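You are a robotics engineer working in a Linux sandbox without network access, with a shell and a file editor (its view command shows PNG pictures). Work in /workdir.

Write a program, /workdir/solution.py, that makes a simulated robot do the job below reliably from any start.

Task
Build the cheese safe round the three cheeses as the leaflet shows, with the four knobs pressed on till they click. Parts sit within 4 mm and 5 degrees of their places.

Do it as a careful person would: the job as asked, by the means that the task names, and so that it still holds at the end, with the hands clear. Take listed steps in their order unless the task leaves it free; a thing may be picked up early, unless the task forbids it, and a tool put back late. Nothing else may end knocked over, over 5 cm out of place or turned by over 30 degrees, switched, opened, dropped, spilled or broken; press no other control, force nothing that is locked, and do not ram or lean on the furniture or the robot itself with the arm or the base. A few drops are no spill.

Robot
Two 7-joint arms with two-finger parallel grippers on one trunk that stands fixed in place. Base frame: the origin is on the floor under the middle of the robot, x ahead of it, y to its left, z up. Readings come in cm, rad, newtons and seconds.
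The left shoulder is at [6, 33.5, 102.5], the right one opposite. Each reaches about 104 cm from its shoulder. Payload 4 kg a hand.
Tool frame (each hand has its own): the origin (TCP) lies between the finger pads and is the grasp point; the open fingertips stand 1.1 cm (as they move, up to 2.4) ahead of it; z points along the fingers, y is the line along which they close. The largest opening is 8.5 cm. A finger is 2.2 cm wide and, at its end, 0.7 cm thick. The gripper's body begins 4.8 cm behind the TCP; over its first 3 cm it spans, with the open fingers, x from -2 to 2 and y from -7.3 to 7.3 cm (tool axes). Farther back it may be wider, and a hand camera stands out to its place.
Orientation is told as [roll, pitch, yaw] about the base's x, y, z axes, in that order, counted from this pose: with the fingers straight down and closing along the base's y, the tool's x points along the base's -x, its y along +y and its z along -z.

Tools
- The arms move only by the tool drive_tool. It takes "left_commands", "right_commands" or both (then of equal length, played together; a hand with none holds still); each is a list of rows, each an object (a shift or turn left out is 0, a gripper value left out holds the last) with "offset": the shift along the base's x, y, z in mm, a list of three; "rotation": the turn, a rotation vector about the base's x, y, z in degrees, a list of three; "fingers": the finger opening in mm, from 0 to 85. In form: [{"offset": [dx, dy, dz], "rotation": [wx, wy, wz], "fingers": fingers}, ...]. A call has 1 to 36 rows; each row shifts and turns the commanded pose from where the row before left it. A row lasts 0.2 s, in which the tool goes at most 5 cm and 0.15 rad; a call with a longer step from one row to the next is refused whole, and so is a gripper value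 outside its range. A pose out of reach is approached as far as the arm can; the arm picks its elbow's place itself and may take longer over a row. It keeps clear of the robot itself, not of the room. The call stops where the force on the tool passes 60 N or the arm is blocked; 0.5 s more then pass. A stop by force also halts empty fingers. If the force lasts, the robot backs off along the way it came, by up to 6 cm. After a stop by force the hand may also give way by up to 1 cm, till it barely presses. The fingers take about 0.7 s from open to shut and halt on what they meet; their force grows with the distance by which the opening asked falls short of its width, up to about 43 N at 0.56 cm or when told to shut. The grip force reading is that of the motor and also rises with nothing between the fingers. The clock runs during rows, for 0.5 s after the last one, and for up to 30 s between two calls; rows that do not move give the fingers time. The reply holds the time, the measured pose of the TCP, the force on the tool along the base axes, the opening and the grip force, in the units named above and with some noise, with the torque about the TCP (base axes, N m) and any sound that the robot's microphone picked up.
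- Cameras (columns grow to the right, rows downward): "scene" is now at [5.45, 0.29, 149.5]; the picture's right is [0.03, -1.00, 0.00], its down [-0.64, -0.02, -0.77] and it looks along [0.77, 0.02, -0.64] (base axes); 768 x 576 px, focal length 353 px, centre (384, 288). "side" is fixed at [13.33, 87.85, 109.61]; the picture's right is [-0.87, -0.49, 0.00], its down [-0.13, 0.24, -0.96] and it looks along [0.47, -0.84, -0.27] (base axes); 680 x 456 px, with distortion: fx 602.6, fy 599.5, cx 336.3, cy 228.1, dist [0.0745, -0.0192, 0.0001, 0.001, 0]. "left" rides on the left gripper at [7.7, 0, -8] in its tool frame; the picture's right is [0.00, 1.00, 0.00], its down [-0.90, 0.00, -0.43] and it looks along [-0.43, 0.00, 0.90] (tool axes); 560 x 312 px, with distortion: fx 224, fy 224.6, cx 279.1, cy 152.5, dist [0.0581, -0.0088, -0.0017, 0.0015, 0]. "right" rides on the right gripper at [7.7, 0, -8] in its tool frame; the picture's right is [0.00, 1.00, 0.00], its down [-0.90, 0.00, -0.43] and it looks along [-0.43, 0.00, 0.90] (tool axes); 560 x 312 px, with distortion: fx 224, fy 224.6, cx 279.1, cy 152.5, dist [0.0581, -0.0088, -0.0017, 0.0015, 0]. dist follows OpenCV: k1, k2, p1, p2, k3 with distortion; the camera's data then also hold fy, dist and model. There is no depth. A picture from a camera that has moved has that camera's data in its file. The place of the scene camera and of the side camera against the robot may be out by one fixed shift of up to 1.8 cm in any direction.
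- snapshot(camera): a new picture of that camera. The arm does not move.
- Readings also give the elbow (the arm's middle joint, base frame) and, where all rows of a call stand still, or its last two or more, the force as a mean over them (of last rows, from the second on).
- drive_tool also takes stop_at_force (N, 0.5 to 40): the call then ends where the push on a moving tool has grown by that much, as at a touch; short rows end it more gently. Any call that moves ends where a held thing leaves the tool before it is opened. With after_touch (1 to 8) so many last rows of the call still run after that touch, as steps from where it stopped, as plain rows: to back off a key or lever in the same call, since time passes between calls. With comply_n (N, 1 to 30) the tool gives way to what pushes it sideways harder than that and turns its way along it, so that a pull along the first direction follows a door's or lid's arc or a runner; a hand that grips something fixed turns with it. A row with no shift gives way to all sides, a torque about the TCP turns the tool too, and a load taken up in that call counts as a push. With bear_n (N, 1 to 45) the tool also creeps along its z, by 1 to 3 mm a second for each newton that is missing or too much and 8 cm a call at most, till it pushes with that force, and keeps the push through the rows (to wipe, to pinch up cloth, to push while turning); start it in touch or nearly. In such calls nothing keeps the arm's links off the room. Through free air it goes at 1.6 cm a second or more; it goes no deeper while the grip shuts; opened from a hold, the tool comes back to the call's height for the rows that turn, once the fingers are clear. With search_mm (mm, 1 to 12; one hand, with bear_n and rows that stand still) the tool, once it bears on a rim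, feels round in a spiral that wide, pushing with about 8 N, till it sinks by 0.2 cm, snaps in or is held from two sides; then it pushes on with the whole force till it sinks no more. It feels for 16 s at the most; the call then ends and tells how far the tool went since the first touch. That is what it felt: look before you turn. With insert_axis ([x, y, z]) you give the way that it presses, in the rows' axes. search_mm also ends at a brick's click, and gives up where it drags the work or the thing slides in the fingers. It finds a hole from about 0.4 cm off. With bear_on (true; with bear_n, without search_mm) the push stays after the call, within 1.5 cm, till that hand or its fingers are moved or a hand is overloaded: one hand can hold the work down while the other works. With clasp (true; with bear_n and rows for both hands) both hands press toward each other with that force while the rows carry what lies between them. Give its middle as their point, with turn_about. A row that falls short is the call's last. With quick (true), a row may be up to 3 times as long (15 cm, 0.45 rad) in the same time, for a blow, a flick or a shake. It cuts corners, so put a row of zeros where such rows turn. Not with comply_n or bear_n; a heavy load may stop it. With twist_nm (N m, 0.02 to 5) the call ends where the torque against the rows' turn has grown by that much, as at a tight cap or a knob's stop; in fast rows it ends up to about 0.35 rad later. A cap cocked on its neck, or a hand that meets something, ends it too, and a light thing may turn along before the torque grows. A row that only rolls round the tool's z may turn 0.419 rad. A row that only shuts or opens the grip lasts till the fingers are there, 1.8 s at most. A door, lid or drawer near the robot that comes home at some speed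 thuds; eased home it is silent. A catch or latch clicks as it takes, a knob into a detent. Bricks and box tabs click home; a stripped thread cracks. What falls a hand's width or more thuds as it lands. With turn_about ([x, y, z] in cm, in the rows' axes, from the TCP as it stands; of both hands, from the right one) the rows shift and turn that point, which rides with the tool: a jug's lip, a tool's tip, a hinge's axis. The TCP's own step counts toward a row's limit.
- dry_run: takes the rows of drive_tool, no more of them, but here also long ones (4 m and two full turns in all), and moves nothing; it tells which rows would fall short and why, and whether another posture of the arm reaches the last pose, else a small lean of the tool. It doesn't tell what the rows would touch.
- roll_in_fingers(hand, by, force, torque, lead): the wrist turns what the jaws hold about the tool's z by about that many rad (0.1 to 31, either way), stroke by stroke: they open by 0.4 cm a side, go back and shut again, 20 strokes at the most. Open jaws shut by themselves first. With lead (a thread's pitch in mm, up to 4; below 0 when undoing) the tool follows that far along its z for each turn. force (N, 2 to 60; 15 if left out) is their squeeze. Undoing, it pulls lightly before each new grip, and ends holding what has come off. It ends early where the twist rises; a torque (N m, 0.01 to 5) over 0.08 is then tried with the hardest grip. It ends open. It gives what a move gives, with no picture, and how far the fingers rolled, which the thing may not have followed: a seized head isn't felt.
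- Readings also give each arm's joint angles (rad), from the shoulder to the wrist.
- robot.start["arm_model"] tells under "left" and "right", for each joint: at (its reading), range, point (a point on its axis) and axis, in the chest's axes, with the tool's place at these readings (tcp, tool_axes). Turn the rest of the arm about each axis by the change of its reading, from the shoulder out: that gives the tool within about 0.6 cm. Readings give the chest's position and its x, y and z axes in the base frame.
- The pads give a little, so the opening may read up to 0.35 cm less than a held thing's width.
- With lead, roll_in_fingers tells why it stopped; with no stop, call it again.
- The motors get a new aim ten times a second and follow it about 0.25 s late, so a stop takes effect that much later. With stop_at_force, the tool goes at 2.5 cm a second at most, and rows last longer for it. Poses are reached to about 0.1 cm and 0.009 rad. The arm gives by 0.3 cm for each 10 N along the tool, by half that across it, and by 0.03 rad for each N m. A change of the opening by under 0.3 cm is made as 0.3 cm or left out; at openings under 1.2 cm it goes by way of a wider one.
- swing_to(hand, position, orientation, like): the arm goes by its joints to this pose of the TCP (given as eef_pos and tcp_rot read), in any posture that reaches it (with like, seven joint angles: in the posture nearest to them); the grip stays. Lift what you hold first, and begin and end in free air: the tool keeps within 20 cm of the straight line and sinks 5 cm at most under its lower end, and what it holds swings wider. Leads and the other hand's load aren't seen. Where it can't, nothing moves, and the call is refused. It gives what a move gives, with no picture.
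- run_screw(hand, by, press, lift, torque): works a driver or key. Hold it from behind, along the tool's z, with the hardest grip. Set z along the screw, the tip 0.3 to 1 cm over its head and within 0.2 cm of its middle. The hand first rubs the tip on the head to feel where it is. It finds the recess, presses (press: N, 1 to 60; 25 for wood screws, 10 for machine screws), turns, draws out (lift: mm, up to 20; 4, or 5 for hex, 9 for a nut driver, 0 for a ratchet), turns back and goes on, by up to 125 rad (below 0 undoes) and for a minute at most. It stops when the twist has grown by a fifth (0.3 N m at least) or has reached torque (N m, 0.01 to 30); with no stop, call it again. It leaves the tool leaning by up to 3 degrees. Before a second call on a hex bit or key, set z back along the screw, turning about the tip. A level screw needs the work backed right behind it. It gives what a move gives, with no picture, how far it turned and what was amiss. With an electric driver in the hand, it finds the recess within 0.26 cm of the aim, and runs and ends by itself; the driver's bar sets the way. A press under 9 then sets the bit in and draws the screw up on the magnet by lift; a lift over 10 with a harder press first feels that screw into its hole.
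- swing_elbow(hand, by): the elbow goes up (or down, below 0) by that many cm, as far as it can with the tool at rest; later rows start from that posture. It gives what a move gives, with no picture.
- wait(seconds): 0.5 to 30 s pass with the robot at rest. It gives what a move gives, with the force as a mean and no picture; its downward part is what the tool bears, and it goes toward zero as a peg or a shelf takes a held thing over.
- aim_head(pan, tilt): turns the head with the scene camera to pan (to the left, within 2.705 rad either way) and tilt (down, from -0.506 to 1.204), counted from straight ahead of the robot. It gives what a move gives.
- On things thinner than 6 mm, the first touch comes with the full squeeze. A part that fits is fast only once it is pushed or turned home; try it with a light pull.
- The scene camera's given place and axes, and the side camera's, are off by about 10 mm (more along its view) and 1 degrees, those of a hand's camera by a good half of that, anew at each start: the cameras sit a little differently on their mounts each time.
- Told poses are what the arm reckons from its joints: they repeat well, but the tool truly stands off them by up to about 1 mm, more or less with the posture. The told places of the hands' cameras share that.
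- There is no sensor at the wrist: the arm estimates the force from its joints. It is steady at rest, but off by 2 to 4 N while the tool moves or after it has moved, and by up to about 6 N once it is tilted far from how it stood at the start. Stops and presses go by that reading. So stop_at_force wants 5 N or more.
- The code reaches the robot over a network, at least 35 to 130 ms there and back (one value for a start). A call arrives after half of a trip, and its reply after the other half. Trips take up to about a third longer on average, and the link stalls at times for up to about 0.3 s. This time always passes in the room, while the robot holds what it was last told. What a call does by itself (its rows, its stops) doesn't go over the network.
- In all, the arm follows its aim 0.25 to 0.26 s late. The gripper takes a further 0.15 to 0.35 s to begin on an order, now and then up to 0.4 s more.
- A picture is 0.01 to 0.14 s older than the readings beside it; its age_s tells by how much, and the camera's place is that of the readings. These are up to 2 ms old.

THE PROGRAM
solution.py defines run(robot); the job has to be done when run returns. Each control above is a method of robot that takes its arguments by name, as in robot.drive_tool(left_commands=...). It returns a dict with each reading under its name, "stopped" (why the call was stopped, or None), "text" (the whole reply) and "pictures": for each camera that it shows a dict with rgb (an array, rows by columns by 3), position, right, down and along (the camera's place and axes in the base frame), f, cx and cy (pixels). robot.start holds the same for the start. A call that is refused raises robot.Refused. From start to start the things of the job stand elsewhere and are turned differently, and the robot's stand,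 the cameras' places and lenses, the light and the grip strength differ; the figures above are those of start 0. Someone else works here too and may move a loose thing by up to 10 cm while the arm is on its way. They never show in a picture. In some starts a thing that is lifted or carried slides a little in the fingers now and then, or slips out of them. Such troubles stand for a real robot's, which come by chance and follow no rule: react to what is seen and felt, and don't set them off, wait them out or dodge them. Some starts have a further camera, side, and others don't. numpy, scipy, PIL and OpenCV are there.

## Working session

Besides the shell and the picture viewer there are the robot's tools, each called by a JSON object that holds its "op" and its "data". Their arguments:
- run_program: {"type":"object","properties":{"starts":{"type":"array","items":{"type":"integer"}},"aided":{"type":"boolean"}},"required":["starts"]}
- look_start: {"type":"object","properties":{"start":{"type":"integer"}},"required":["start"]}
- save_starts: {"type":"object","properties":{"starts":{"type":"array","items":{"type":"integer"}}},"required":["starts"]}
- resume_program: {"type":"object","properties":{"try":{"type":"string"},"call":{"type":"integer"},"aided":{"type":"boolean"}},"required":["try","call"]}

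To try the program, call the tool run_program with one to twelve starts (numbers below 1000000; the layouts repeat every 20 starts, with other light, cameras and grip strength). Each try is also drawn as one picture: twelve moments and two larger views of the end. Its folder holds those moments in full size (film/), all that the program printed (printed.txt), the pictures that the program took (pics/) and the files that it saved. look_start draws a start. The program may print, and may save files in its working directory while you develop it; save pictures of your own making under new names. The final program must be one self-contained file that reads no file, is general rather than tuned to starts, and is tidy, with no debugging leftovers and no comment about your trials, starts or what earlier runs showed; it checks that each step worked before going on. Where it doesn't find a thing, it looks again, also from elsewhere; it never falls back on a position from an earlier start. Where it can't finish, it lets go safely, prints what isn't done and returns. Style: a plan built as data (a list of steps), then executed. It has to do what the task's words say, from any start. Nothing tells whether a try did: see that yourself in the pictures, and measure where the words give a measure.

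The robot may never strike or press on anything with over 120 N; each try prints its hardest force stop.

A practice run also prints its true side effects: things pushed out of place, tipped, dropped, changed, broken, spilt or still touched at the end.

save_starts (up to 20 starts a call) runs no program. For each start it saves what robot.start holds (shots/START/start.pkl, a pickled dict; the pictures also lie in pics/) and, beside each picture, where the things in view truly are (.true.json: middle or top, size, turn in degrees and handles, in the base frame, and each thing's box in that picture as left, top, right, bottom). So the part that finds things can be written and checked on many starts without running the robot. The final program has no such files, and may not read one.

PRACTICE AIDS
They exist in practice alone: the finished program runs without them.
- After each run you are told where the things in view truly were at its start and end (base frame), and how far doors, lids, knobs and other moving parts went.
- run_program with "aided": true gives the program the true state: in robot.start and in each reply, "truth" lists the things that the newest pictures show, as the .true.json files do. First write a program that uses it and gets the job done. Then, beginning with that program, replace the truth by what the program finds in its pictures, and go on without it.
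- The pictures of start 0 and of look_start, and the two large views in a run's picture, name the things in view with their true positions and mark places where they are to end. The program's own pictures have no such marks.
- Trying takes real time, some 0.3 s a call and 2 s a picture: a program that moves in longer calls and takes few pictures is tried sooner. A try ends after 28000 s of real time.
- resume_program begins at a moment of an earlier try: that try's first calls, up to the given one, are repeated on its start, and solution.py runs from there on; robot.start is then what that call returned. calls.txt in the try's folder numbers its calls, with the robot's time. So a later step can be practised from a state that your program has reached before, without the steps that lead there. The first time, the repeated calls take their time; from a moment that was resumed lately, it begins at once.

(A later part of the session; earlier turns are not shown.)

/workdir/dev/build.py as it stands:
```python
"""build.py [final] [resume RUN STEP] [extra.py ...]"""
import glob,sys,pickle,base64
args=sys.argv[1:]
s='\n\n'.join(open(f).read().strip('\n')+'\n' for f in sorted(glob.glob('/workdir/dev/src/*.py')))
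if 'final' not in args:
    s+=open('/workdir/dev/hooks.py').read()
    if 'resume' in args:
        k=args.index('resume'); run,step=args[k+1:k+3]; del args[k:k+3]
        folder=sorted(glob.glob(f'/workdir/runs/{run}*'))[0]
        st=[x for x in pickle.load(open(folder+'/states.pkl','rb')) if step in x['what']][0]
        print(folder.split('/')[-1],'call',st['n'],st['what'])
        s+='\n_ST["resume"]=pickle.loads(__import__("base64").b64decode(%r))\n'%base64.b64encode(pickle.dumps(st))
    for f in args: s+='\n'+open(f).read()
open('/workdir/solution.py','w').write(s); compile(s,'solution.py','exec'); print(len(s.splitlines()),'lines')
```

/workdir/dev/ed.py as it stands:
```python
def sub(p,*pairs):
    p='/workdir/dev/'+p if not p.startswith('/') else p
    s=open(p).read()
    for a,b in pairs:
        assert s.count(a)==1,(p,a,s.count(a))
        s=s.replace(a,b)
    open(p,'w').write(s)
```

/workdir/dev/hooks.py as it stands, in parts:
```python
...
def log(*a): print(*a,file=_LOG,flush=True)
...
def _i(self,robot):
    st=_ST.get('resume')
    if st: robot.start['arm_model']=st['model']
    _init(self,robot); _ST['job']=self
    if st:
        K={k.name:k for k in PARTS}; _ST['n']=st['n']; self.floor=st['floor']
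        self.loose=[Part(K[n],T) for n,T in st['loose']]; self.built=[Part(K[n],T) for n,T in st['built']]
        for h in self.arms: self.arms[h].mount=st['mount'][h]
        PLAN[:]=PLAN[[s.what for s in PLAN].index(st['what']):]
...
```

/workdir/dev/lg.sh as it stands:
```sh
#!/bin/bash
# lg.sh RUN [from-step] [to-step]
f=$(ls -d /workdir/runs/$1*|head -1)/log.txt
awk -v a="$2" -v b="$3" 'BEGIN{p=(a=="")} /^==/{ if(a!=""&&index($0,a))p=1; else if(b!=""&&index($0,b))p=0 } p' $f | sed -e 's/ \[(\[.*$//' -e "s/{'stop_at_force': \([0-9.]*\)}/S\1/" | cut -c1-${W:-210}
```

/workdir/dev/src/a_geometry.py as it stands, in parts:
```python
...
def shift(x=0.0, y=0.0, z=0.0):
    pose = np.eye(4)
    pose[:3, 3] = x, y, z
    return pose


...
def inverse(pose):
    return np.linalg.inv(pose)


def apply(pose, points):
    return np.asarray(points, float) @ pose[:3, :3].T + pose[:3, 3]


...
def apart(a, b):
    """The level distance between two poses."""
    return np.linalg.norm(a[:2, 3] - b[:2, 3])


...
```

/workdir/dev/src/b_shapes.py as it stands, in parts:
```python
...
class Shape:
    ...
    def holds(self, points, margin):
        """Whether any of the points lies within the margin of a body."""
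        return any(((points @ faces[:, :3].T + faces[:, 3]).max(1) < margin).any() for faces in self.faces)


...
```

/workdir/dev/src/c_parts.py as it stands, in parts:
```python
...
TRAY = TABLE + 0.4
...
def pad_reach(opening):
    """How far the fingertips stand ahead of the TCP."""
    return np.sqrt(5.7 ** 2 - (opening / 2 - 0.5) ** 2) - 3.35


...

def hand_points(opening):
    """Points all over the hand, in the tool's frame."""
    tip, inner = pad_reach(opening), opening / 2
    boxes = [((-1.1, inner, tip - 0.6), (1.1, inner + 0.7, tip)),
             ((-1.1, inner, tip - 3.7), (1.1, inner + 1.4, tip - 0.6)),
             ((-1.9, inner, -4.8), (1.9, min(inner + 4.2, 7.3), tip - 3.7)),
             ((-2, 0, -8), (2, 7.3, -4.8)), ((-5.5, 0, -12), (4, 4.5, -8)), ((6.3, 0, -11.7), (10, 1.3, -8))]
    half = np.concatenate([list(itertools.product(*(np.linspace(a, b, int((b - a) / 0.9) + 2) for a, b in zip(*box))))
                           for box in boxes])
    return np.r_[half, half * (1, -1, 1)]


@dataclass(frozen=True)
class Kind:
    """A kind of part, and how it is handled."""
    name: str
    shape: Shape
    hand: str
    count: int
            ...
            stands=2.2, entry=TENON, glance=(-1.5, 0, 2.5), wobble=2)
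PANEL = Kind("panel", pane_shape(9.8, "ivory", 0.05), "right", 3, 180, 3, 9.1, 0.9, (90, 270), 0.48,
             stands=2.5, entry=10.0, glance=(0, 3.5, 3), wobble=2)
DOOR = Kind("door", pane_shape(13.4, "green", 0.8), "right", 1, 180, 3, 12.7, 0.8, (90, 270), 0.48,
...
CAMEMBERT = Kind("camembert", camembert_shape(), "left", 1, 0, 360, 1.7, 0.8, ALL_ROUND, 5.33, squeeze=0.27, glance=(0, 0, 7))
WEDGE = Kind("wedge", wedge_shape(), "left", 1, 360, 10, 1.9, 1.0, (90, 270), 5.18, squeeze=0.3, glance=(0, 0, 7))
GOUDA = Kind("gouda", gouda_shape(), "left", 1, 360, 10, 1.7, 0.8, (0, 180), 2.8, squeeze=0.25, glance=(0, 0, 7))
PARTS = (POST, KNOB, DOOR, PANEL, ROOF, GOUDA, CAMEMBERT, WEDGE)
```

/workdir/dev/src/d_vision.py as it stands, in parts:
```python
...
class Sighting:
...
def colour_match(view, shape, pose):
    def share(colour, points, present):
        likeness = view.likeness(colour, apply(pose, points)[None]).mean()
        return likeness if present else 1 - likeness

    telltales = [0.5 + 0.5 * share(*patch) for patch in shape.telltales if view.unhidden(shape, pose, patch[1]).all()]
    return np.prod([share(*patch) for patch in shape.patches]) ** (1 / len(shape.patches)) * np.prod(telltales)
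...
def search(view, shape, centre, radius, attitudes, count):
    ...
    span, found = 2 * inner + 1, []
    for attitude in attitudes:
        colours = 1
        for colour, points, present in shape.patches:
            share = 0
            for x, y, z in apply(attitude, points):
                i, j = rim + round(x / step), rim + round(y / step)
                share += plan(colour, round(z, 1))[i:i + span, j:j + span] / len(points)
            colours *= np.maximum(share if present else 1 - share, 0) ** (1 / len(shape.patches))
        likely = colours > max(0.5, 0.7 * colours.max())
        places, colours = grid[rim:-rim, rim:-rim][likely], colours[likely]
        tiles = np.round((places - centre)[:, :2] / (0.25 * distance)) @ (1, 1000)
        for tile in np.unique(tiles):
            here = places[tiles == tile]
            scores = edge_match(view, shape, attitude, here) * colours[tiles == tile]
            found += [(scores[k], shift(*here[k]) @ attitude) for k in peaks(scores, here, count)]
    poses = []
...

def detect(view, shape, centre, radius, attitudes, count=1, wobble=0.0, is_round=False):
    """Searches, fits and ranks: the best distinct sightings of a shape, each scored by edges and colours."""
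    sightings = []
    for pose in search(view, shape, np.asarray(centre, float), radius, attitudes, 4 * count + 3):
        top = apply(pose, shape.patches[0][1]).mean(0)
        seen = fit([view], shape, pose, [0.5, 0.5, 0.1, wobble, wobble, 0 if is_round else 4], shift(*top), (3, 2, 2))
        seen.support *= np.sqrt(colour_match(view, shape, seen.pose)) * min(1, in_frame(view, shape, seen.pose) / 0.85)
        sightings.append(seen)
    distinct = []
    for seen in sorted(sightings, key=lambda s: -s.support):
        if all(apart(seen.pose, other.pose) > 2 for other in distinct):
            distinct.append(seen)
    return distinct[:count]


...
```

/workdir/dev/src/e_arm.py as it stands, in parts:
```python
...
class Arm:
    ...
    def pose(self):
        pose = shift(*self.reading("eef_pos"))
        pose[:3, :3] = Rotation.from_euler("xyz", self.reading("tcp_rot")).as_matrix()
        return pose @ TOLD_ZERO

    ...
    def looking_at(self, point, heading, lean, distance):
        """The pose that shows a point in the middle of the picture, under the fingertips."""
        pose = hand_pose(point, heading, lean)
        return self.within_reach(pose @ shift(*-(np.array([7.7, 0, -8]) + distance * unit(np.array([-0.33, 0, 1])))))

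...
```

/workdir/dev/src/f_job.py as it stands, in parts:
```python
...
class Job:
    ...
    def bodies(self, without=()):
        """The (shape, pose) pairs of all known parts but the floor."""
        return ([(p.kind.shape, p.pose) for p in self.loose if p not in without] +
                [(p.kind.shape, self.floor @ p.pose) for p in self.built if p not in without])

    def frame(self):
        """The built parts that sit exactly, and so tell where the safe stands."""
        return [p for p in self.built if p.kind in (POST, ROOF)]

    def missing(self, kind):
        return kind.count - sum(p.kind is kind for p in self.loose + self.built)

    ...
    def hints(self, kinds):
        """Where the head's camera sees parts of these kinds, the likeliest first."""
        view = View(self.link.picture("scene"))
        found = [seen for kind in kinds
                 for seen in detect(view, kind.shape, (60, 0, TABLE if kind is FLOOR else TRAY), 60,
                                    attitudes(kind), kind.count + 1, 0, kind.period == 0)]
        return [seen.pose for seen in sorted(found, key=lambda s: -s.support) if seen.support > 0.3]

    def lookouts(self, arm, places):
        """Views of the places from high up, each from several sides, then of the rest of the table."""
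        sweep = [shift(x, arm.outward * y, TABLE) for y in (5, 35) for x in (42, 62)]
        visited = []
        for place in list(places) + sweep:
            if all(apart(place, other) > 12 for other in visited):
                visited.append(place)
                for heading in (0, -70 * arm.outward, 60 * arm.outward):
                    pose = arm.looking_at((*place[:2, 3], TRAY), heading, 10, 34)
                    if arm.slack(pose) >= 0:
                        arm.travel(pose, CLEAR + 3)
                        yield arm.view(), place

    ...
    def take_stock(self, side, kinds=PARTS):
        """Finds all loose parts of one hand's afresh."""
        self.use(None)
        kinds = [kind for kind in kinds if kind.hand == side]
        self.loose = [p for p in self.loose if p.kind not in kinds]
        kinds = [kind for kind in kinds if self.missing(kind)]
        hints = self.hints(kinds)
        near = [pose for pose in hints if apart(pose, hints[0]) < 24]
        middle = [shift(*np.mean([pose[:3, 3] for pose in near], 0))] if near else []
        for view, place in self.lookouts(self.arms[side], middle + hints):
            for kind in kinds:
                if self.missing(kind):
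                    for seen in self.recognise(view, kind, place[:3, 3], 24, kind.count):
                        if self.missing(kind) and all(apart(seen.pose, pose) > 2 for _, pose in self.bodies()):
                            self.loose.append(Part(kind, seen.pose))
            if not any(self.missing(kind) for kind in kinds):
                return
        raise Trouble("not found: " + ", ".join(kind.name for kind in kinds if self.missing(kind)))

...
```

View /workdir/view/a.png

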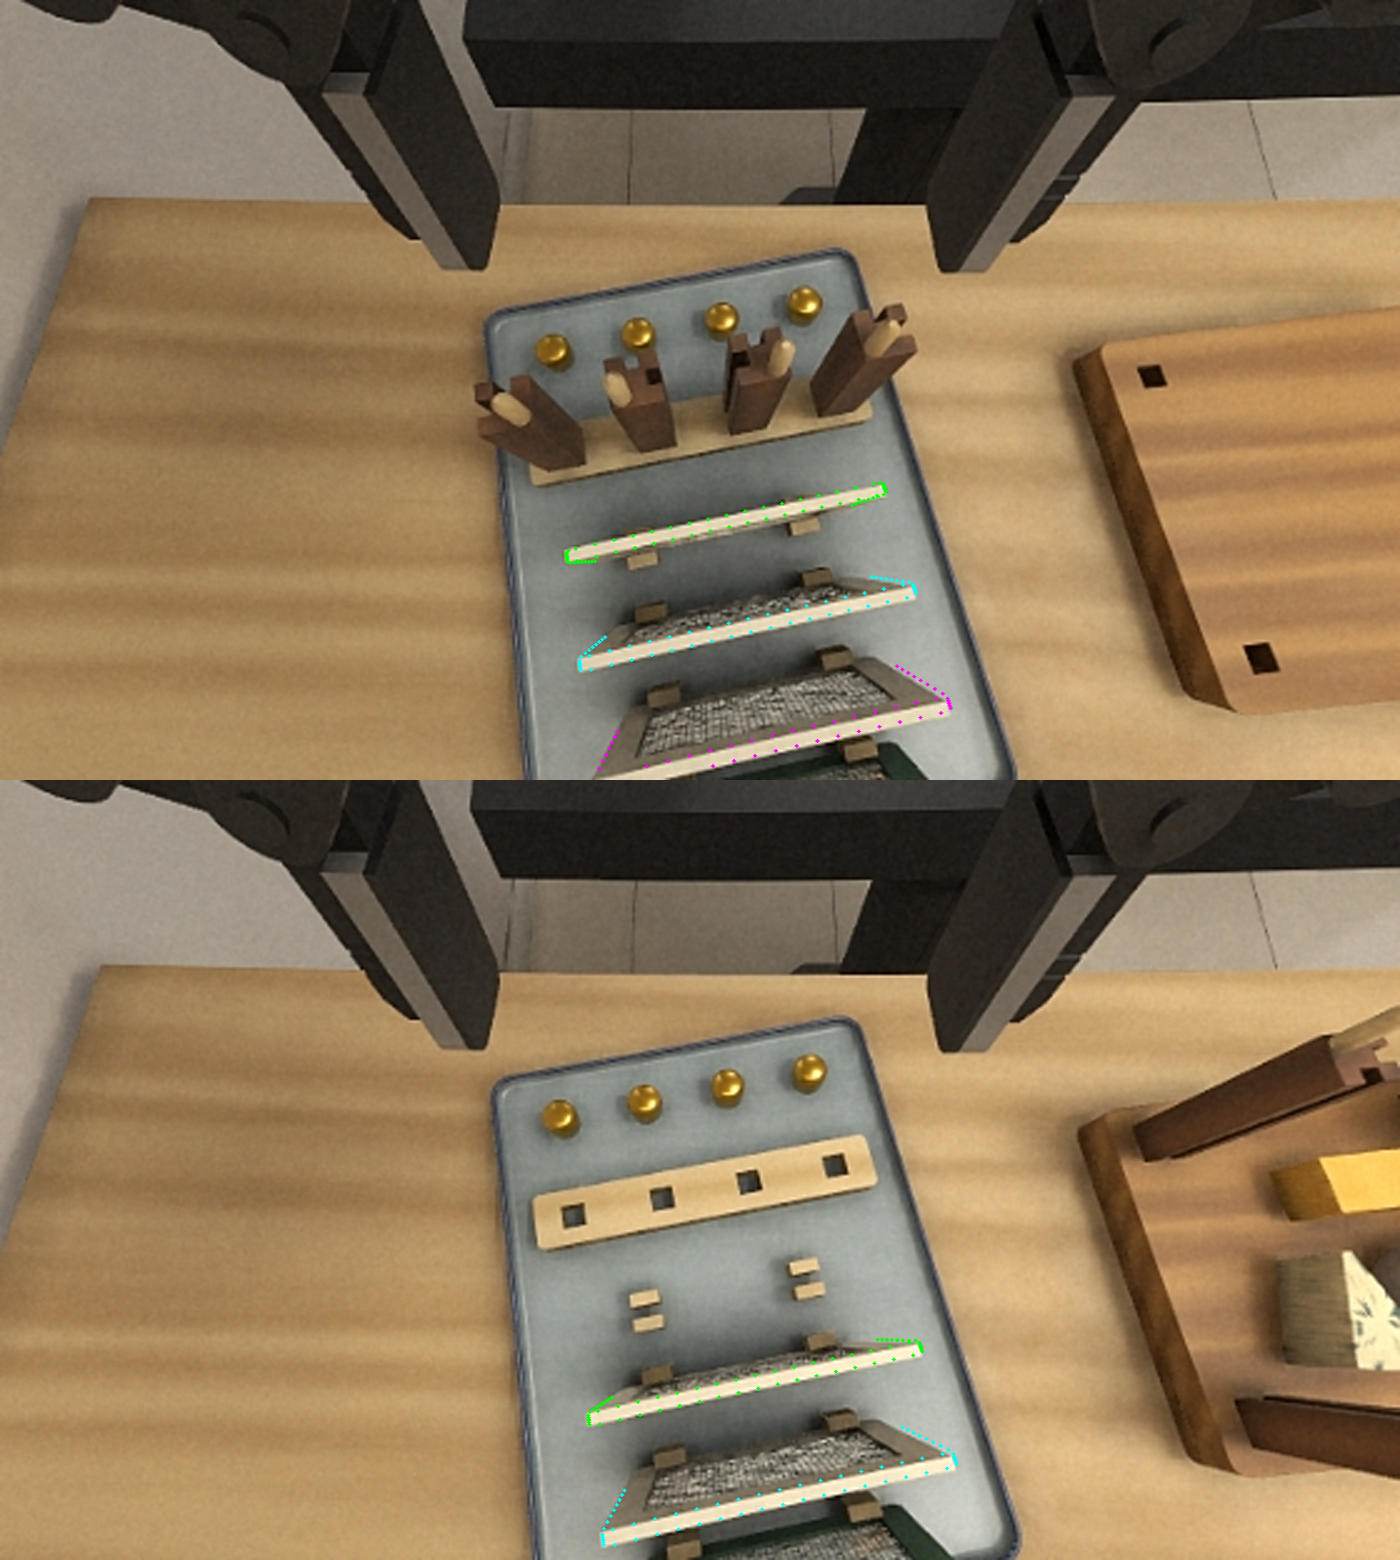

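```bash
cd /workdir && python3 - <<'E'
import sys; sys.path.insert(0,'dev')
from ed import sub
s=open('dev/src/c_parts.py').read()
a=s.index('def hand_points'); b=s.index('@dataclass(frozen=True)\nclass Kind')
s=s[:a]+'''@cache
def hand_points(opening):
    """Points all over the hand, in the tool's frame."""
    tip, inner = pad_reach(opening), opening / 2
    knuckle = np.array([inner + 2.55, tip - 5.1])
    links = [((inner + 0.35, tip - 0.3), (inner + 0.7, tip - 0.9), 0.35, 1.1),
             ((inner + 0.7, tip - 0.9), (inner + 0.7, tip - 3.7), 0.7, 1.1),
             ((inner + 0.8, tip - 3.9), knuckle, 0.6, 1.4),
             (knuckle, (5.5 + 0.08 * opening, -6.4 - 0.27 * opening), 0.6, 1.4),
             ((inner + 0.75, tip - 4.45), (1.3, -7.7), 0.6, 2.0)]
    half = [(x, y, z) for a, b, radius, depth in links for centre in np.linspace(a, b, 6)
            for y, z in circle(radius, centre, 8) for x in (-depth, 0, depth)]
    for box in (((-5.5, 0, -12), (4, 4.5, -8)), ((6.3, 0, -11.7), (10, 1.3, -8))):
        half += itertools.product(*(np.linspace(a, b, int((b - a) / 0.9) + 2) for a, b in zip(*box)))
    return np.r_[half, np.array(half) * (1, -1, 1)]


'''+s[b:]
s=s.replace("(90, 270), 5.18, squeeze=0.3,","(90, 270), 5.22, squeeze=0.17,").replace("(0, 180), 2.8, squeeze=0.25,","(0, 180), 2.8, squeeze=0.2,")
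s=s.replace("9.1, 0.9, (90, 270), 0.48,\n","9.2, 0.7, (90, 270), 0.48, 1.2,\n")
open('dev/src/c_parts.py','w').write(s)
sub('dev/src/d_vision.py',
("return likeness if present else 1 - likeness\n\n    telltales = [0.5 + 0.5 * share(*patch) for","return likeness if present else 1 - 0.5 * likeness\n\n    telltales = [0.5 + 0.5 * share(*patch) for"),
("np.maximum(share if present else 1 - share, 0)","np.maximum(share if present else 1 - 0.5 * share, 0)"),
("if all(apart(seen.pose, other.pose) > 2 for other in distinct):","if not overlaps(shape, seen.pose, [(shape, other.pose) for other in distinct]):"),
("def detect(",'''def overlaps(shape, pose, others):
    """Whether a shape would stand in the place of one of the other (shape, pose) pairs."""
    points = apply(pose, np.concatenate([points for _, points, present in shape.patches if present]))
    return any(other.holds(apply(inverse(place), points), 0.35) for other, place in others)


def detect('''))
sub('dev/src/f_job.py',
("if self.missing(kind) and all(apart(seen.pose, pose) > 2 for _, pose in self.bodies()):","if self.missing(kind) and not overlaps(kind.shape, seen.pose, self.bodies()):"),
("""        near = [pose for pose in hints if apart(pose, hints[0]) < 24]
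        middle = [shift(*np.mean([pose[:3, 3] for pose in near], 0))] if near else []
""","""        near = [pose[:3, 3] for pose in hints if apart(pose, hints[0]) < 28 and apart(pose, self.floor) > 14]
        middle = [shift(*(np.min(near, 0) + np.max(near, 0)) / 2)] if near else []
"""),
("for heading in (0, -70 * arm.outward, 60 * arm.outward):\n                    pose = arm.looking_at((*place[:2, 3], TRAY), heading, 10, 34)",
 "for heading in (-80 * arm.outward, 0, 70 * arm.outward):\n                    pose = arm.looking_at((*place[:2, 3], TRAY + 3), heading, 10, 31)"))
# resume: forget loose right-hand parts on request
sub('dev/hooks.py',("        for h in self.arms: self.arms[h].mount","        self.loose=[p for p in self.loose if p.kind.name not in _ST.get('forget',())]\n        for h in self.arms: self.arms[h].mount"))
E
echo "_ST['forget']=('panel','door')" > dev/x.py; python3 dev/build.py resume 018 "right panel" dev/x.py
```

```text
018_start31 call 356 right panel
1302 linesTraceback (most recent call last):
  File "<stdin>", line 26, in <module>
  File "/workdir/dev/ed.py", line 3, in sub
    s=open(p).read()
      ~~~~^^^
FileNotFoundError: [Errno 2] No such file or directory: '/workdir/dev/dev/src/d_vision.py'
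```

{"op": "resume_program", "data": {"try": "018_start31", "call": 356, "aided": true}}

```text
start 31: the program ran to its end; ended at 767 s after 195 calls; force stops 0; side effects: safe knob0 is still touched; picture: runs/019_start31/film.png
truly, at the start (base frame, cm): cheese safe floor middle [53.2, 5.3, 75.3], turned -82.0 degrees; grooved post middle [43.8, -21.0, 81.4], turned -78.0 degrees; grooved post middle [44.9, -26.1, 81.4], turned 12.0 degrees; grooved post middle [46.0, -31.2, 81.4], turned -78.0 degrees; grooved post middle [47.0, -36.3, 81.4], turned 12.0 degrees; gauze panel middle [51.4, -27.4, 79.3], turned -78.0 degrees; gauze panel middle [55.3, -26.6, 79.3], turned -78.0 degrees; gauze panel middle [59.2, -25.8, 79.3], turned -78.0 degrees; sliding gauze door middle [63.4, -24.9, 81.1], turned -78.0 degrees; small camembert middle [41.0, 44.0, 75.7], turned 1.0 degrees; blue cheese wedge middle [41.1, 36.2, 76.0], turned 1.0 degrees; waxed gouda block middle [41.2, 29.3, 75.7], turned 1.0 degrees; cheese safe roof middle [56.8, 36.9, 76.5], turned -89.0 degrees; brass knob middle [37.8, -22.3, 75.4], turned -78.0 degrees; brass knob middle [38.8, -27.3, 75.4], turned -78.0 degrees; brass knob middle [39.9, -32.4, 75.4], turned -78.0 degrees
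truly, at the end (base frame, cm): cheese safe floor middle [48.8, 4.8, 75.3], turned -82.0 degrees; grooved post middle [54.9, 12.9, 81.9], turned 9.0 degrees; grooved post middle [40.7, 11.0, 81.9], turned 98.0 degrees; grooved post middle [56.9, -1.3, 81.9], turned -82.0 degrees; grooved post middle [42.6, -3.3, 82.0], turned -172.0 degrees; gauze panel middle [47.7, 12.0, 81.5], turned 8.0 degrees; gauze panel middle [55.9, 5.8, 81.5], turned -82.0 degrees; gauze panel middle [49.8, -2.3, 81.5], turned 7.0 degrees; sliding gauze door middle [41.6, 3.8, 83.3], turned -82.0 degrees; small camembert middle [50.9, 7.9, 77.9], turned 8.0 degrees; blue cheese wedge middle [51.6, 1.7, 78.2], turned 8.0 degrees; waxed gouda block middle [45.4, 4.5, 77.9], turned 98.0 degrees; cheese safe roof middle [48.8, 4.9, 88.7], turned -82.0 degrees; brass knob middle [55.2, 13.6, 89.7], turned -157.0 degrees; brass knob middle [39.0, -27.3, 75.4], turned -78.0 degrees; brass knob middle [40.0, -32.4, 75.4], turned -78.0 degrees
Stopped: the knob would not go in. Not done: back left knob; back right knob; front left knob; front right knob; take the hands clear
```

```bash
cd /workdir && dev/lg.sh 019
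```

```text
== right panel  (call 356, 234 s real)
  choose (58.66 -24.58 74.50 y11.3 t2.0) pick h-79 lean 0 pitch 0 -> h7 cost 0.2
  p0 recognise panel ['(59.21 -25.74 74.39 y11.4 t0.4)0.92'] | 0.92 0.70 0.46 0.37 0.35
  choose (59.21 -25.74 74.39 y11.4 t0.4) pick h-79 lean 0 pitch 0 -> h7 cost 0.2
  p1 recognise panel ['(59.26 -25.79 74.39 y11.3 t0.3)0.96'] | 0.96 0.57 0.40 0.31 0.30
    #366 t528 r 16.8 [59.2, -25.78, 91.04] F [-1.5, -0.4, 0.5] w 1.65 0.0  
    settle 2 [-0.02 -0.01 -0.03] J [ 0.3  0.7  0.3  1.4 -0.2  1.  -1.3]
    #370 t532 r S12 [59.22, -25.75, 85.16] F [-1.4, -0.7, 0.4] w 1.65 0.0  
    settle 0 [-0.05  0.   -0.08] J [ 0.3  0.7  0.3  1.5 -0.2  1.  -1.3]
    #371 t533 r 0.0 [59.26, -25.74, 85.28] F [-1.6, -1.0, 1.1] w 0.48 24.3  
  p2 held [-0.03 0.04 0.04 | 0.2 0.1 -0.3] 1.02 0.84 0.83 0.77
  p2 safe True (48.86 4.82 74.00 y7.3 t0.0) 0.83
    settle 4 [0.03 0.   0.02] J [ 0.6  0.6 -0.1  1.3  0.   1.3 -0.5]
    #383 t548 r S7 [49.83, -2.26, 96.87] F [-1.0, -1.5, 0.7] w 0.48 24.3  
    #384 t556 r S8 [49.78, -2.27, 87.49] F [-1.2, -0.5, 6.1] w 0.48 24.2  
    #385 t557 r 12.8 [49.77, -2.27, 87.49] F [-0.7, -0.2, 2.1] w 1.29 0.1  
  p3 safe True (48.86 4.81 74.00 y7.4 t0.0) 0.81 0.45 0.44 0.43
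  p3 inspect [-0.01 0.00 0.09 | 0.0 -0.0 -0.4] 0.96
== roof  (call 390, 264 s real)
  choose (56.76 36.83 74.40 y0.8 t0.0) pick h91 lean 0 pitch 0 -> h97 cost 0.0
  p4 recognise roof ['(56.78 36.86 74.43 y0.8 t0.0)0.94'] | 0.94 0.69 0.69 0.68 0.54
    #397 t574 l 47.800000000000004 [56.73, 36.81, 85.39] F [0.4, 2.7, 0.1] w 4.83 0.1  
    settle 0 [ 0.03  0.04 -0.08] J [ 0.   0.7  0.2  1.6 -0.2  0.8 -1.4]
    #399 t577 l S12 [56.79, 36.76, 78.7] F [0.1, -0.5, 0.5] w 4.83 0.0  
    settle 1 [ 0.01 -0.01  0.05] J [ 0.   0.8  0.2  1.6 -0.2  0.8 -1.4]
    #401 t579 l 0.0 [56.79, 36.84, 78.75] F [0.8, -0.5, 0.3] w 3.0 27.2  
  p5 held [-0.05 -0.04 -0.02 | -0.4 0.3 0.2] 0.94 0.45 0.24 0.30
  p5 safe True (48.76 4.80 74.00 y8.1 t0.0) 0.87
    settle 0 [-0.03 -0.01 -0.05] J [ 0.7  0.6  0.1  1.4 -0.1  1.1 -2.2]
    #409 t592 l S7 [48.87, 4.75, 92.73] F [0.3, 1.3, -3.1] w 3.0 26.3  
    #410 t595 l S8 [48.74, 4.79, 90.94] F [0.6, 0.9, 0.7] w 3.0 26.8  
    #411 t596 l 37.800000000000004 [48.71, 4.79, 90.74] F [0.3, 1.7, -0.4] w 3.81 0.0  
  p6 safe True (48.69 4.80 74.00 y7.9 t0.0) 0.80 0.80 0.24 0.22 0.21
  p6 inspect [0.01 0.01 0.03 | -0.1 0.1 0.1] 0.91
== door  (call 416, 287 s real)
  choose (63.19 -25.06 74.41 y11.6 t2.8) pick h102 lean 0 pitch 0 -> h98 cost 0.0
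  p7 recognise door ['(63.62 -25.05 74.41 y11.7 t1.0)0.64'] | 0.64 0.50 0.49 0.29 0.15
    #421 t612 r 22.800000000000004 [63.8, -25.11, 94.72] F [-1.1, -1.3, 1.1] w 2.31 0.1  
    settle 0 [-0.04  0.07  0.  ] J [ 0.1  0.8 -0.2  1.2  0.1  1.2  1.5]
    #423 t614 r S12 [63.88, -24.94, 88.63] F [-1.8, -1.8, 2.4] w 2.31 0.0  
    settle 1 [-0.03 -0.   -0.02] J [ 0.1  0.8 -0.2  1.2  0.1  1.2  1.6]
    #425 t616 r 0.0 [63.7, -24.97, 88.64] F [-3.0, -1.7, 1.5] w 0.51 24.7  
  p8 held [0.03 0.01 0.12 | -0.0 0.0 -0.4] 0.96 0.86 0.74 0.73
  p8 safe True (48.78 4.68 74.00 y7.7 t0.0) 0.84
    settle 3 [ 0.01 -0.03  0.05] J [ 0.7  0.5 -0.2  1.3  0.1  1.4  0.8]
    #437 t631 r S7 [41.57, 3.72, 101.22] F [-2.5, -0.6, 1.8] w 0.48 24.6  
    #438 t639 r S8 [41.65, 3.72, 90.86] F [-0.5, -2.8, 5.0] w 0.48 24.3  
    #439 t640 r 12.8 [41.6, 3.69, 90.76] F [-0.7, -1.0, 2.0] w 1.29 0.0  
  p9 safe True (48.81 4.72 74.00 y7.6 t0.0) 0.85 0.44 0.34 0.24 0.23
  p9 inspect [-0.04 -0.07 0.02 | -0.2 0.2 0.0] 0.96
== back left knob  (call 444, 318 s real)
  choose (37.83 -22.25 74.42 y-0.0 t0.0) pick h90 lean 5 pitch 0 -> h8 cost 1.2
  p10 recognise knob ['(37.94 -22.37 74.36 y-0.0 t0.0)0.82'] | 0.82
    #449 t652 r 38.8 [37.82, -22.32, 83.3] F [-1.1, -1.7, 2.0] w 3.84 0.0  
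    settle 0 [-0.01 -0.   -0.07] J [ 0.1  0.5 -0.1  2.2 -0.   0.4  1.3]
    #451 t654 r S12 [37.89, -22.5, 77.01] F [-0.2, -0.3, 0.1] w 3.84 0.0  
    settle 0 [-0.05  0.02 -0.06] J [ 0.1  0.6 -0.2  2.2 -0.   0.3  1.3]
    #452 t656 r 0.0 [37.97, -22.51, 77.03] F [-1.4, -0.7, 0.3] w 2.04 27.1  
  p11 held [0.04 0.17 0.17 | -0.0 0.0 0.0] 0.83 0.67 0.50 0.44
  p11 safe True (48.76 4.78 74.00 y7.7 t0.0) 0.80
    settle 2 [ 0.03 -0.01  0.02] J [ 0.9  1.   0.3  0.7 -0.2  1.4 -0.5]
    #463 t669 r S7 [55.16, 13.58, 90.91] F [-0.1, -1.0, 1.8] w 2.04 26.8  
    #464 t671 r S8 [55.17, 13.61, 90.56] F [-0.2, -1.2, 3.1] w 2.04 27.3  
    #465 t672 r S7 [55.07, 13.54, 90.59] F [-0.2, -0.9, 2.1] w 2.04 27.0  
    #466 t673 r S8 [55.18, 13.56, 90.57] F [-0.6, -2.4, 7.0] w 2.04 26.3  
    #467 t675 r S7 [55.15, 13.55, 90.58] F [-0.8, -1.7, 4.8] w 2.04 26.8  
    #468 t676 r S8 [55.13, 13.57, 90.57] F [-1.0, -1.7, 6.9] w 2.04 26.5  
  p12 held [-0.02 -0.03 -0.01 | -0.0 0.1 0.0] 0.84 0.72 0.46 0.48
  p12 safe True (48.77 4.81 74.00 y7.6 t0.0) 0.80
    settle 1 [-0.02  0.02 -0.05] J [ 0.9  1.   0.3  0.7 -0.2  1.4 -0.5]
    #478 t686 r S7 [55.21, 13.6, 90.82] F [-1.8, 0.1, 1.9] w 2.04 26.9  
    #479 t687 r S8 [55.18, 13.6, 90.56] F [-1.6, -0.9, 4.2] w 2.04 26.5  
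    #480 t689 r S7 [55.18, 13.5, 90.61] F [-0.7, -1.4, 0.2] w 2.04 26.1  
    #481 t690 r S8 [55.21, 13.56, 90.56] F [-2.2, -2.7, 5.8] w 2.04 26.8  
    #482 t691 r S7 [55.14, 13.55, 90.58] F [-0.3, -2.0, 1.0] w 2.04 26.9  
    #483 t692 r S8 [55.18, 13.58, 90.56] F [-0.3, -1.6, 4.0] w 2.04 26.2  
  p13 held [0.03 0.05 0.04 | 0.0 0.1 0.0] 0.87 0.71 0.43 0.48
  p13 safe True (48.78 4.81 74.00 y7.7 t0.0) 0.81
    settle 3 [ 0.04 -0.01  0.02] J [ 0.9  1.   0.3  0.7 -0.2  1.4 -0.5]
    #495 t704 r S7 [55.24, 13.63, 90.91] F [-2.0, -0.7, 2.9] w 2.04 26.3  
    #496 t706 r S8 [55.31, 13.64, 90.57] F [-1.6, -2.3, 7.2] w 2.04 26.8  
    #497 t707 r S7 [55.25, 13.57, 90.57] F [-0.6, -0.6, 4.1] w 2.04 26.6  
    #498 t709 r S8 [55.27, 13.61, 90.56] F [-1.9, -1.1, 7.5] w 2.04 26.7  
    #499 t710 r S7 [55.25, 13.58, 90.56] F [-0.9, -1.8, 6.3] w 2.04 26.9  
    #500 t711 r S8 [55.26, 13.62, 90.55] F [-1.5, -2.1, 9.0] w 2.04 27.4  
  p14 held [-0.02 -0.04 -0.01 | 0.0 -0.0 -0.0] 0.87 0.67 0.39 0.46
  p14 safe True (48.79 4.83 74.00 y7.6 t0.0) 0.78
    settle 2 [ 0.03 -0.02 -0.02] J [ 0.9  1.   0.3  0.7 -0.2  1.4 -0.5]
    #511 t722 r S7 [55.03, 13.57, 90.85] F [1.3, 0.5, 1.0] w 2.04 26.8  
    #512 t723 r S8 [55.16, 13.62, 90.57] F [-0.7, -2.0, 6.0] w 2.04 27.5  
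    #513 t725 r S7 [55.05, 13.57, 90.58] F [-0.5, -0.7, 2.0] w 2.04 27.1  
    #514 t726 r S8 [55.1, 13.58, 90.56] F [-0.5, 0.2, 7.4] w 2.04 26.8  
    #515 t727 r S7 [55.05, 13.58, 90.57] F [-0.7, 0.1, 3.5] w 2.04 26.2  
    #516 t728 r S8 [55.12, 13.57, 90.55] F [-0.6, -0.3, 8.4] w 2.04 27.0  
  p15 held [0.03 0.06 0.06 | 0.0 0.0 0.0] 0.88 0.72 0.45 0.53
  p15 safe True (48.78 4.81 74.00 y7.6 t0.0) 0.81
    settle 0 [0.   0.01 0.08] J [ 0.9  1.   0.3  0.8 -0.2  1.4 -0.5]
    #525 t738 r S7 [55.14, 13.54, 90.79] F [-0.2, -1.2, 2.9] w 2.04 26.3  
    #526 t739 r S8 [55.13, 13.53, 90.56] F [-1.0, 0.3, 6.9] w 2.04 26.7  
    #527 t741 r S7 [55.11, 13.49, 90.57] F [-1.9, -0.1, 4.3] w 2.04 27.2  
    #528 t742 r S8 [55.15, 13.49, 90.55] F [-2.3, 0.2, 8.7] w 2.04 27.3  
    #529 t744 r S7 [55.12, 13.48, 90.57] F [-0.8, 2.1, 5.5] w 2.04 27.6  
    #530 t745 r S8 [55.15, 13.52, 90.55] F [-1.1, 0.7, 9.8] w 2.04 26.9  
  p16 held [0.00 -0.02 0.03 | 0.0 0.1 0.0] 0.90 0.71 0.41 0.47
  p16 safe True (48.76 4.79 74.00 y7.5 t0.0) 0.79
    settle 6 [ 0.04 -0.01  0.01] J [ 0.9  1.   0.3  0.7 -0.2  1.4 -0.5]
    #545 t759 r S7 [55.07, 13.64, 90.85] F [-1.9, -1.8, 2.8] w 2.04 26.7  
    #546 t761 r S8 [55.2, 13.74, 90.56] F [-2.0, -3.4, 9.6] w 2.04 26.7  
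    #547 t762 r S7 [55.16, 13.72, 90.57] F [-0.9, -2.9, 5.7] w 2.04 27.1  
    #548 t763 r S8 [55.19, 13.69, 90.56] F [-1.8, -1.7, 8.5] w 2.04 27.0  
    #549 t764 r S7 [55.08, 13.67, 90.56] F [-1.0, -1.1, 6.4] w 2.04 26.6  
    #550 t766 r S8 [55.18, 13.69, 90.54] F [-2.1, -2.4, 12.1] w 2.04 26.4  
  TROUBLE Trouble('the knob would not go in')
calls 551 real 427
```

```bash
cd /workdir && python3 - <<'E'
import sys; sys.path.insert(0,'dev')
from ed import sub
sub('src/d_vision.py',
("return likeness if present else 1 - likeness\n\n    telltales = [0.5 + 0.5 * share(*patch) for","return likeness if present else 1 - 0.5 * likeness\n\n    telltales = [0.5 + 0.5 * share(*patch) for"),
("np.maximum(share if present else 1 - share, 0)","np.maximum(share if present else 1 - 0.5 * share, 0)"),
("if all(apart(seen.pose, other.pose) > 2 for other in distinct):","if not overlaps(shape, seen.pose, [(shape, other.pose) for other in distinct]):"),
("def detect(",'''def overlaps(shape, pose, others):
    """Whether a shape would stand in the place of one of the other (shape, pose) pairs."""
    points = apply(pose, np.concatenate([points for _, points, present in shape.patches if present]))
    return any(other.holds(apply(inverse(place), points), 0.35) for other, place in others)


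def detect('''))
sub('src/f_job.py',
("if self.missing(kind) and all(apart(seen.pose, pose) > 2 for _, pose in self.bodies()):","if self.missing(kind) and not overlaps(kind.shape, seen.pose, self.bodies()):"),
("""        near = [pose for pose in hints if apart(pose, hints[0]) < 24]
        middle = [shift(*np.mean([pose[:3, 3] for pose in near], 0))] if near else []
""","""        near = [pose[:3, 3] for pose in hints if apart(pose, hints[0]) < 28 and apart(pose, self.floor) > 14]
        middle = [shift(*(np.min(near, 0) + np.max(near, 0)) / 2)] if near else []
"""),
("for heading in (0, -70 * arm.outward, 60 * arm.outward):\n                    pose = arm.looking_at((*place[:2, 3], TRAY), heading, 10, 34)",
 "for heading in (-80 * arm.outward, 0, 70 * arm.outward):\n                    pose = arm.looking_at((*place[:2, 3], TRAY + 3), heading, 10, 31)"))
sub('hooks.py',("        for h in self.arms: self.arms[h].mount","        self.loose=[p for p in self.loose if p.kind.name not in _ST.get('forget',())]\n        for h in self.arms: self.arms[h].mount"))
E
cat > dev/e15.py <<'E'
def run(robot):
    base=set(robot.start)
    def show(t,r): log(t,r['right_eef_pos'],r['right_force'],r['right_width'],r['right_grip_force'],r['stopped'],{k:v for k,v in r.items() if 'sound' in k or 'hear' in k or 'micro' in k},[l for l in r['text'].split('\n') if not l.startswith(('left','right','chest','head','clock'))])
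    def tr(): 
        t=robot.snapshot(camera='right')['truth']; log([(x['name'],x['centre'],x['foot_top_z']) for x in t if ('knob' in x['name'] and x['centre'][2]>80) or 'roof' in x['name']])
    tr()
    for k in range(14):
        r=robot.drive_tool(right_commands=[{'offset':[0,0,-0.8]}]); show(k,r)
        if k%3==2: tr()
        if r['right_force'][2]>35: break
    tr()
    for k in range(12):
        r=robot.drive_tool(right_commands=[{'offset':[0,0,1.5]}]); show(k,r)
        if r['right_force'][2]<-5: break
    tr()
E
python3 dev/build.py dev/e15.py
```

```text
1321 lines
```

{"op": "resume_program", "data": {"try": "019_start31", "call": 464, "aided": true}}

```text
start 31: the program ran to its end; ended at 692 s after 33 calls; force stops 0; side effects: safe knob0 is still touched; picture: runs/020_start31/film.png
truly, at the start (base frame, cm): cheese safe floor middle [53.2, 5.3, 75.3], turned -82.0 degrees; grooved post middle [43.8, -21.0, 81.4], turned -78.0 degrees; grooved post middle [44.9, -26.1, 81.4], turned 12.0 degrees; grooved post middle [46.0, -31.2, 81.4], turned -78.0 degrees; grooved post middle [47.0, -36.3, 81.4], turned 12.0 degrees; gauze panel middle [51.4, -27.4, 79.3], turned -78.0 degrees; gauze panel middle [55.3, -26.6, 79.3], turned -78.0 degrees; gauze panel middle [59.2, -25.8, 79.3], turned -78.0 degrees; sliding gauze door middle [63.4, -24.9, 81.1], turned -78.0 degrees; small camembert middle [41.0, 44.0, 75.7], turned 1.0 degrees; blue cheese wedge middle [41.1, 36.2, 76.0], turned 1.0 degrees; waxed gouda block middle [41.2, 29.3, 75.7], turned 1.0 degrees; cheese safe roof middle [56.8, 36.9, 76.5], turned -89.0 degrees; brass knob middle [37.8, -22.3, 75.4], turned -78.0 degrees; brass knob middle [38.8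, -27.3, 75.4], turned -78.0 degrees; brass knob middle [39.9, -32.4, 75.4], turned -78.0 degrees
truly, at the end (base frame, cm): cheese safe floor middle [48.8, 4.8, 75.3], turned -82.0 degrees; grooved post middle [54.9, 12.9, 82.0], turned 8.0 degrees; grooved post middle [40.7, 11.0, 81.9], turned 98.0 degrees; grooved post middle [56.9, -1.3, 81.9], turned -82.0 degrees; grooved post middle [42.6, -3.3, 81.9], turned -172.0 degrees; gauze panel middle [47.8, 12.0, 81.5], turned 8.0 degrees; gauze panel middle [55.9, 5.8, 81.5], turned -82.0 degrees; gauze panel middle [49.8, -2.3, 81.5], turned 7.0 degrees; sliding gauze door middle [41.6, 3.8, 83.3], turned -82.0 degrees; small camembert middle [50.9, 7.9, 77.9], turned 8.0 degrees; blue cheese wedge middle [51.6, 1.7, 78.2], turned 8.0 degrees; waxed gouda block middle [45.4, 4.5, 77.9], turned 98.0 degrees; cheese safe roof middle [48.8, 4.8, 88.7], turned -82.0 degrees; brass knob middle [55.4, 13.6, 89.4], turned -153.0 degrees; brass knob middle [39.0, -27.3, 75.4], turned -78.0 degrees; brass knob middle [40.0, -32.4, 75.4], turned -78.0 degrees
```

```bash
cd /workdir && cut -c1-250 runs/020*/log.txt
```

```text
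[('cheese safe roof', [48.8, 4.8, 88.7], [86.6, 90.8]), ('brass knob', [55.4, 13.6, 89.0], [87.9, 90.0])]
0 [55.18, 13.63, 90.55] [0.1, -1.4, 4.0] 2.04 26.8 None {} []
1 [55.17, 13.6, 90.55] [0.2, -0.2, 5.5] 2.04 26.4 None {} []
2 [55.18, 13.63, 90.54] [-0.7, -1.5, 6.7] 2.04 27.2 None {} []
[('cheese safe roof', [48.8, 4.8, 88.7], [86.6, 90.8]), ('brass knob', [55.4, 13.7, 89.0], [87.9, 90.0])]
3 [55.18, 13.64, 90.54] [-0.6, -1.4, 6.6] 2.04 26.6 None {} []
4 [55.19, 13.61, 90.54] [-1.0, -1.8, 8.2] 2.04 26.3 None {} []
5 [55.21, 13.67, 90.54] [-1.1, -2.8, 9.4] 2.04 26.8 None {} []
[('cheese safe roof', [48.8, 4.9, 88.7], [86.6, 90.8]), ('brass knob', [55.5, 13.7, 88.9], [87.9, 90.0])]
6 [55.22, 13.65, 90.54] [-1.3, -2.7, 10.3] 2.04 26.7 None {} []
7 [55.22, 13.65, 90.53] [-1.2, -2.7, 10.3] 2.04 27.1 None {} []
8 [55.24, 13.68, 90.52] [-1.4, -2.5, 11.2] 2.04 26.7 None {} []
[('cheese safe roof', [48.8, 4.9, 88.7], [86.6, 90.8]), ('brass knob', [55.5, 13.7, 88.9], [87.9, 90.0])]
9 [55.28, 13.69, 90.5] [-2.1, -2.9, 12.5] 2.04 26.9 None {} []
10 [55.26, 13.7, 90.47] [-1.8, -2.7, 12.8] 2.01 26.5 None {} []
11 [55.22, 13.67, 90.42] [-1.8, -2.7, 13.6] 2.01 26.7 None {} []
[('cheese safe roof', [48.8, 4.8, 88.7], [86.6, 90.8]), ('brass knob', [55.5, 13.7, 88.9], [87.9, 90.0])]
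12 [55.24, 13.68, 90.38] [-2.5, -2.1, 13.4] 2.04 26.6 None {} []
13 [55.25, 13.72, 90.37] [-2.2, -1.8, 15.1] 2.04 26.8 None {} []
[('cheese safe roof', [48.8, 4.9, 88.7], [86.6, 90.8]), ('brass knob', [55.5, 13.8, 88.9], [87.9, 90.0])]
0 [55.24, 13.68, 90.37] [-2.3, -0.8, 12.9] 2.04 26.7 None {} []
1 [55.23, 13.69, 90.38] [-1.8, -0.8, 11.7] 2.04 26.2 None {} []
2 [55.23, 13.67, 90.38] [-1.9, -0.5, 9.6] 2.04 26.3 None {} []
3 [55.2, 13.64, 90.39] [-1.4, -0.6, 7.9] 2.04 27.0 None {} []
4 [55.2, 13.63, 90.39] [-1.7, -0.4, 6.8] 2.04 26.4 None {} []
5 [55.18, 13.6, 90.41] [-1.4, 0.2, 4.4] 2.04 26.9 None {} []
6 [55.18, 13.62, 90.41] [-1.4, -0.6, 3.3] 2.04 27.0 None {} []
7 [55.13, 13.53, 90.43] [-0.5, 0.7, 2.6] 2.04 27.0 None {} []
8 [55.15, 13.53, 90.43] [-0.6, 0.3, 2.2] 2.04 26.7 None {} []
9 [55.11, 13.56, 90.5] [-0.8, 1.1, 0.7] 2.04 26.5 None {} []
10 [55.13, 13.54, 90.74] [-1.0, 0.3, 0.2] 2.04 26.5 None {} []
11 [55.13, 13.55, 90.86] [-0.8, 0.9, -0.3] 2.04 26.3 None {} []
[('cheese safe roof', [48.8, 4.8, 88.7], [86.6, 90.8]), ('brass knob', [55.4, 13.6, 89.4], [88.4, 90.5])]
```

```bash
cd /workdir && cat > dev/e15.py <<'E'
def run(robot):
    def show(t,r): log(t,r['clock'],r['right_eef_pos'],r['right_force'],r['right_width'],r['right_grip_force'],r['stopped'],{k:v for k,v in r.items() if not k.startswith(('left','right','chest','head','clock','text','truth','stopped','pictures'))},[l for l in r['text'].split('\n') if not l.startswith(('left','right','chest','head','clock'))])
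    def tr(): 
        t=robot.snapshot(camera='right')['truth']; log([(x['name'],x['centre'],x['foot_top_z']) for x in t if ('knob' in x['name'] and x['centre'][2]>80) or 'roof' in x['name']])
    d=lambda rows,**k: robot.drive_tool(right_commands=rows,**k)
    show('open',d([{'fingers':30}])); show('up',d([{'offset':[0,0,15]}]*2)); show('shut',d([{'fingers':0}])); tr()
    show('touch',d([{'offset':[0,0,-1.5]}]*20,stop_at_force=6))
    for k in range(16):
        r=d([{'offset':[0,0,-1.5]}]); show(k,r)
        if k%4==3: tr()
        if r['right_force'][2]>38: break
    tr()
    show('up',d([{'offset':[0,0,10]}]*4))
    tr()
E
python3 dev/build.py dev/e15.py
```

```text
1320 lines
```

{"op": "resume_program", "data": {"try": "019_start31", "call": 464, "aided": true}}

```text
start 31: the program ran to its end; ended at 692 s after 28 calls; force stops 0; side effects: none; picture: runs/021_start31/film.png
truly, at the start (base frame, cm): cheese safe floor middle [53.2, 5.3, 75.3], turned -82.0 degrees; grooved post middle [43.8, -21.0, 81.4], turned -78.0 degrees; grooved post middle [44.9, -26.1, 81.4], turned 12.0 degrees; grooved post middle [46.0, -31.2, 81.4], turned -78.0 degrees; grooved post middle [47.0, -36.3, 81.4], turned 12.0 degrees; gauze panel middle [51.4, -27.4, 79.3], turned -78.0 degrees; gauze panel middle [55.3, -26.6, 79.3], turned -78.0 degrees; gauze panel middle [59.2, -25.8, 79.3], turned -78.0 degrees; sliding gauze door middle [63.4, -24.9, 81.1], turned -78.0 degrees; small camembert middle [41.0, 44.0, 75.7], turned 1.0 degrees; blue cheese wedge middle [41.1, 36.2, 76.0], turned 1.0 degrees; waxed gouda block middle [41.2, 29.3, 75.7], turned 1.0 degrees; cheese safe roof middle [56.8, 36.9, 76.5], turned -89.0 degrees; brass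 knob middle [37.8, -22.3, 75.4], turned -78.0 degrees; brass knob middle [38.8, -27.3, 75.4], turned -78.0 degrees; brass knob middle [39.9, -32.4, 75.4], turned -78.0 degrees
truly, at the end (base frame, cm): cheese safe floor middle [48.8, 4.8, 75.3], turned -82.0 degrees; grooved post middle [55.0, 13.0, 81.9], turned 8.0 degrees; grooved post middle [40.7, 11.0, 81.9], turned 98.0 degrees; grooved post middle [56.9, -1.3, 81.9], turned -82.0 degrees; grooved post middle [42.7, -3.3, 81.9], turned -172.0 degrees; gauze panel middle [47.9, 12.0, 81.5], turned 8.0 degrees; gauze panel middle [55.9, 5.8, 81.5], turned -82.0 degrees; gauze panel middle [49.9, -2.3, 81.5], turned 7.0 degrees; sliding gauze door middle [41.7, 3.8, 83.3], turned -82.0 degrees; small camembert middle [50.9, 7.9, 77.9], turned 8.0 degrees; blue cheese wedge middle [51.6, 1.8, 78.2], turned 8.0 degrees; waxed gouda block middle [45.4, 4.5, 77.9], turned 98.0 degrees; cheese safe roof middle [48.8, 4.9, 88.7], turned -82.0 degrees; brass knob middle [55.5, 13.6, 88.9], turned -160.0 degrees; brass knob middle [39.0, -27.3, 75.4], turned -78.0 degrees; brass knob middle [40.0, -32.4, 75.4], turned -78.0 degrees
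```

```bash
cd /workdir && cut -c1-350 runs/021*/log.txt
```

```text
open 671.7 [55.04, 13.57, 90.23] [0.2, -1.1, 1.3] 3.03 0.0 None {} []
up 672.7 [55.08, 13.57, 93.2] [-1.4, -2.7, 0.8] 3.03 0.1 None {} []
shut 674.1 [55.13, 13.6, 93.23] [-2.3, -1.7, 0.3] 0.0 21.8 None {} []
[('cheese safe roof', [48.8, 4.8, 88.7], [86.6, 90.8]), ('brass knob', [55.4, 13.6, 89.0], [87.9, 90.0])]
touch 676.9 [55.12, 13.6, 92.38] [0.0, -1.1, 2.1] 0.0 16.7 stopped in row 10 (right hand): the force on the tool changed by as much as was asked; the commanded pose now lies on the row's line, as far along as the tool got {} ["stopped in row 10 (right hand): the force on the tool changed by as much as was asked; the commanded pose now lies on the r
0 677.7 [55.13, 13.61, 92.37] [-0.6, -1.3, 4.0] 0.0 16.5 None {} []
1 678.4 [55.14, 13.58, 92.36] [-1.0, -1.3, 5.1] 0.0 17.2 None {} []
2 679.2 [55.14, 13.58, 92.35] [-0.5, -0.7, 8.5] 0.0 17.3 None {} []
3 680.1 [55.16, 13.6, 92.35] [-0.6, -1.2, 10.1] 0.0 17.3 None {} []
[('cheese safe roof', [48.8, 4.8, 88.7], [86.6, 90.8]), ('brass knob', [55.5, 13.7, 89.0], [87.9, 90.0])]
4 681.0 [55.12, 13.58, 92.34] [-0.6, -1.1, 11.2] 0.0 16.8 None {} []
5 681.8 [55.21, 13.68, 92.34] [-1.1, -2.5, 12.2] 0.0 16.9 None {} []
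6 682.6 [55.2, 13.66, 92.33] [-1.2, -2.2, 13.5] 0.0 17.2 None {} []
7 683.4 [55.22, 13.67, 92.31] [-1.4, -2.6, 15.3] 0.0 16.5 None {} []
[('cheese safe roof', [48.9, 4.9, 88.7], [86.6, 90.8]), ('brass knob', [55.6, 13.7, 88.9], [87.9, 90.0])]
8 684.2 [55.24, 13.66, 92.24] [-1.4, -1.8, 16.1] 0.0 17.1 None {'heard': 'snap'} ['heard: snap']
9 685.0 [55.21, 13.69, 92.23] [-1.3, -2.7, 18.0] 0.0 17.0 None {} []
10 685.8 [55.25, 13.7, 92.23] [-1.8, -3.1, 19.0] 0.0 16.9 None {} []
11 686.6 [55.25, 13.71, 92.23] [-3.0, -4.1, 20.6] 0.0 17.6 None {} []
[('cheese safe roof', [48.9, 4.9, 88.7], [86.6, 90.8]), ('brass knob', [55.7, 13.8, 88.8], [87.8, 89.9])]
12 687.5 [55.25, 13.7, 92.22] [-2.8, -3.6, 21.9] 0.0 17.2 None {} []
13 688.3 [55.28, 13.71, 92.22] [-3.4, -3.8, 24.1] 0.0 16.6 None {} []
14 689.1 [55.3, 13.72, 92.22] [-3.5, -3.9, 25.3] 0.0 17.0 None {} []
15 689.9 [55.36, 13.75, 92.22] [-3.9, -4.2, 27.3] 0.0 17.5 None {} []
[('cheese safe roof', [49.0, 5.0, 88.8], [86.6, 91.0]), ('brass knob', [55.8, 13.8, 88.8], [87.8, 89.9])]
[('cheese safe roof', [49.0, 5.0, 88.8], [86.6, 91.0]), ('brass knob', [55.8, 13.8, 88.8], [87.8, 89.9])]
up 691.5 [55.05, 13.52, 94.0] [-1.7, -0.7, 0.0] 0.0 21.9 None {} []
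[('cheese safe roof', [48.8, 4.9, 88.7], [86.6, 90.8]), ('brass knob', [55.5, 13.6, 88.9], [87.8, 89.9])]
```

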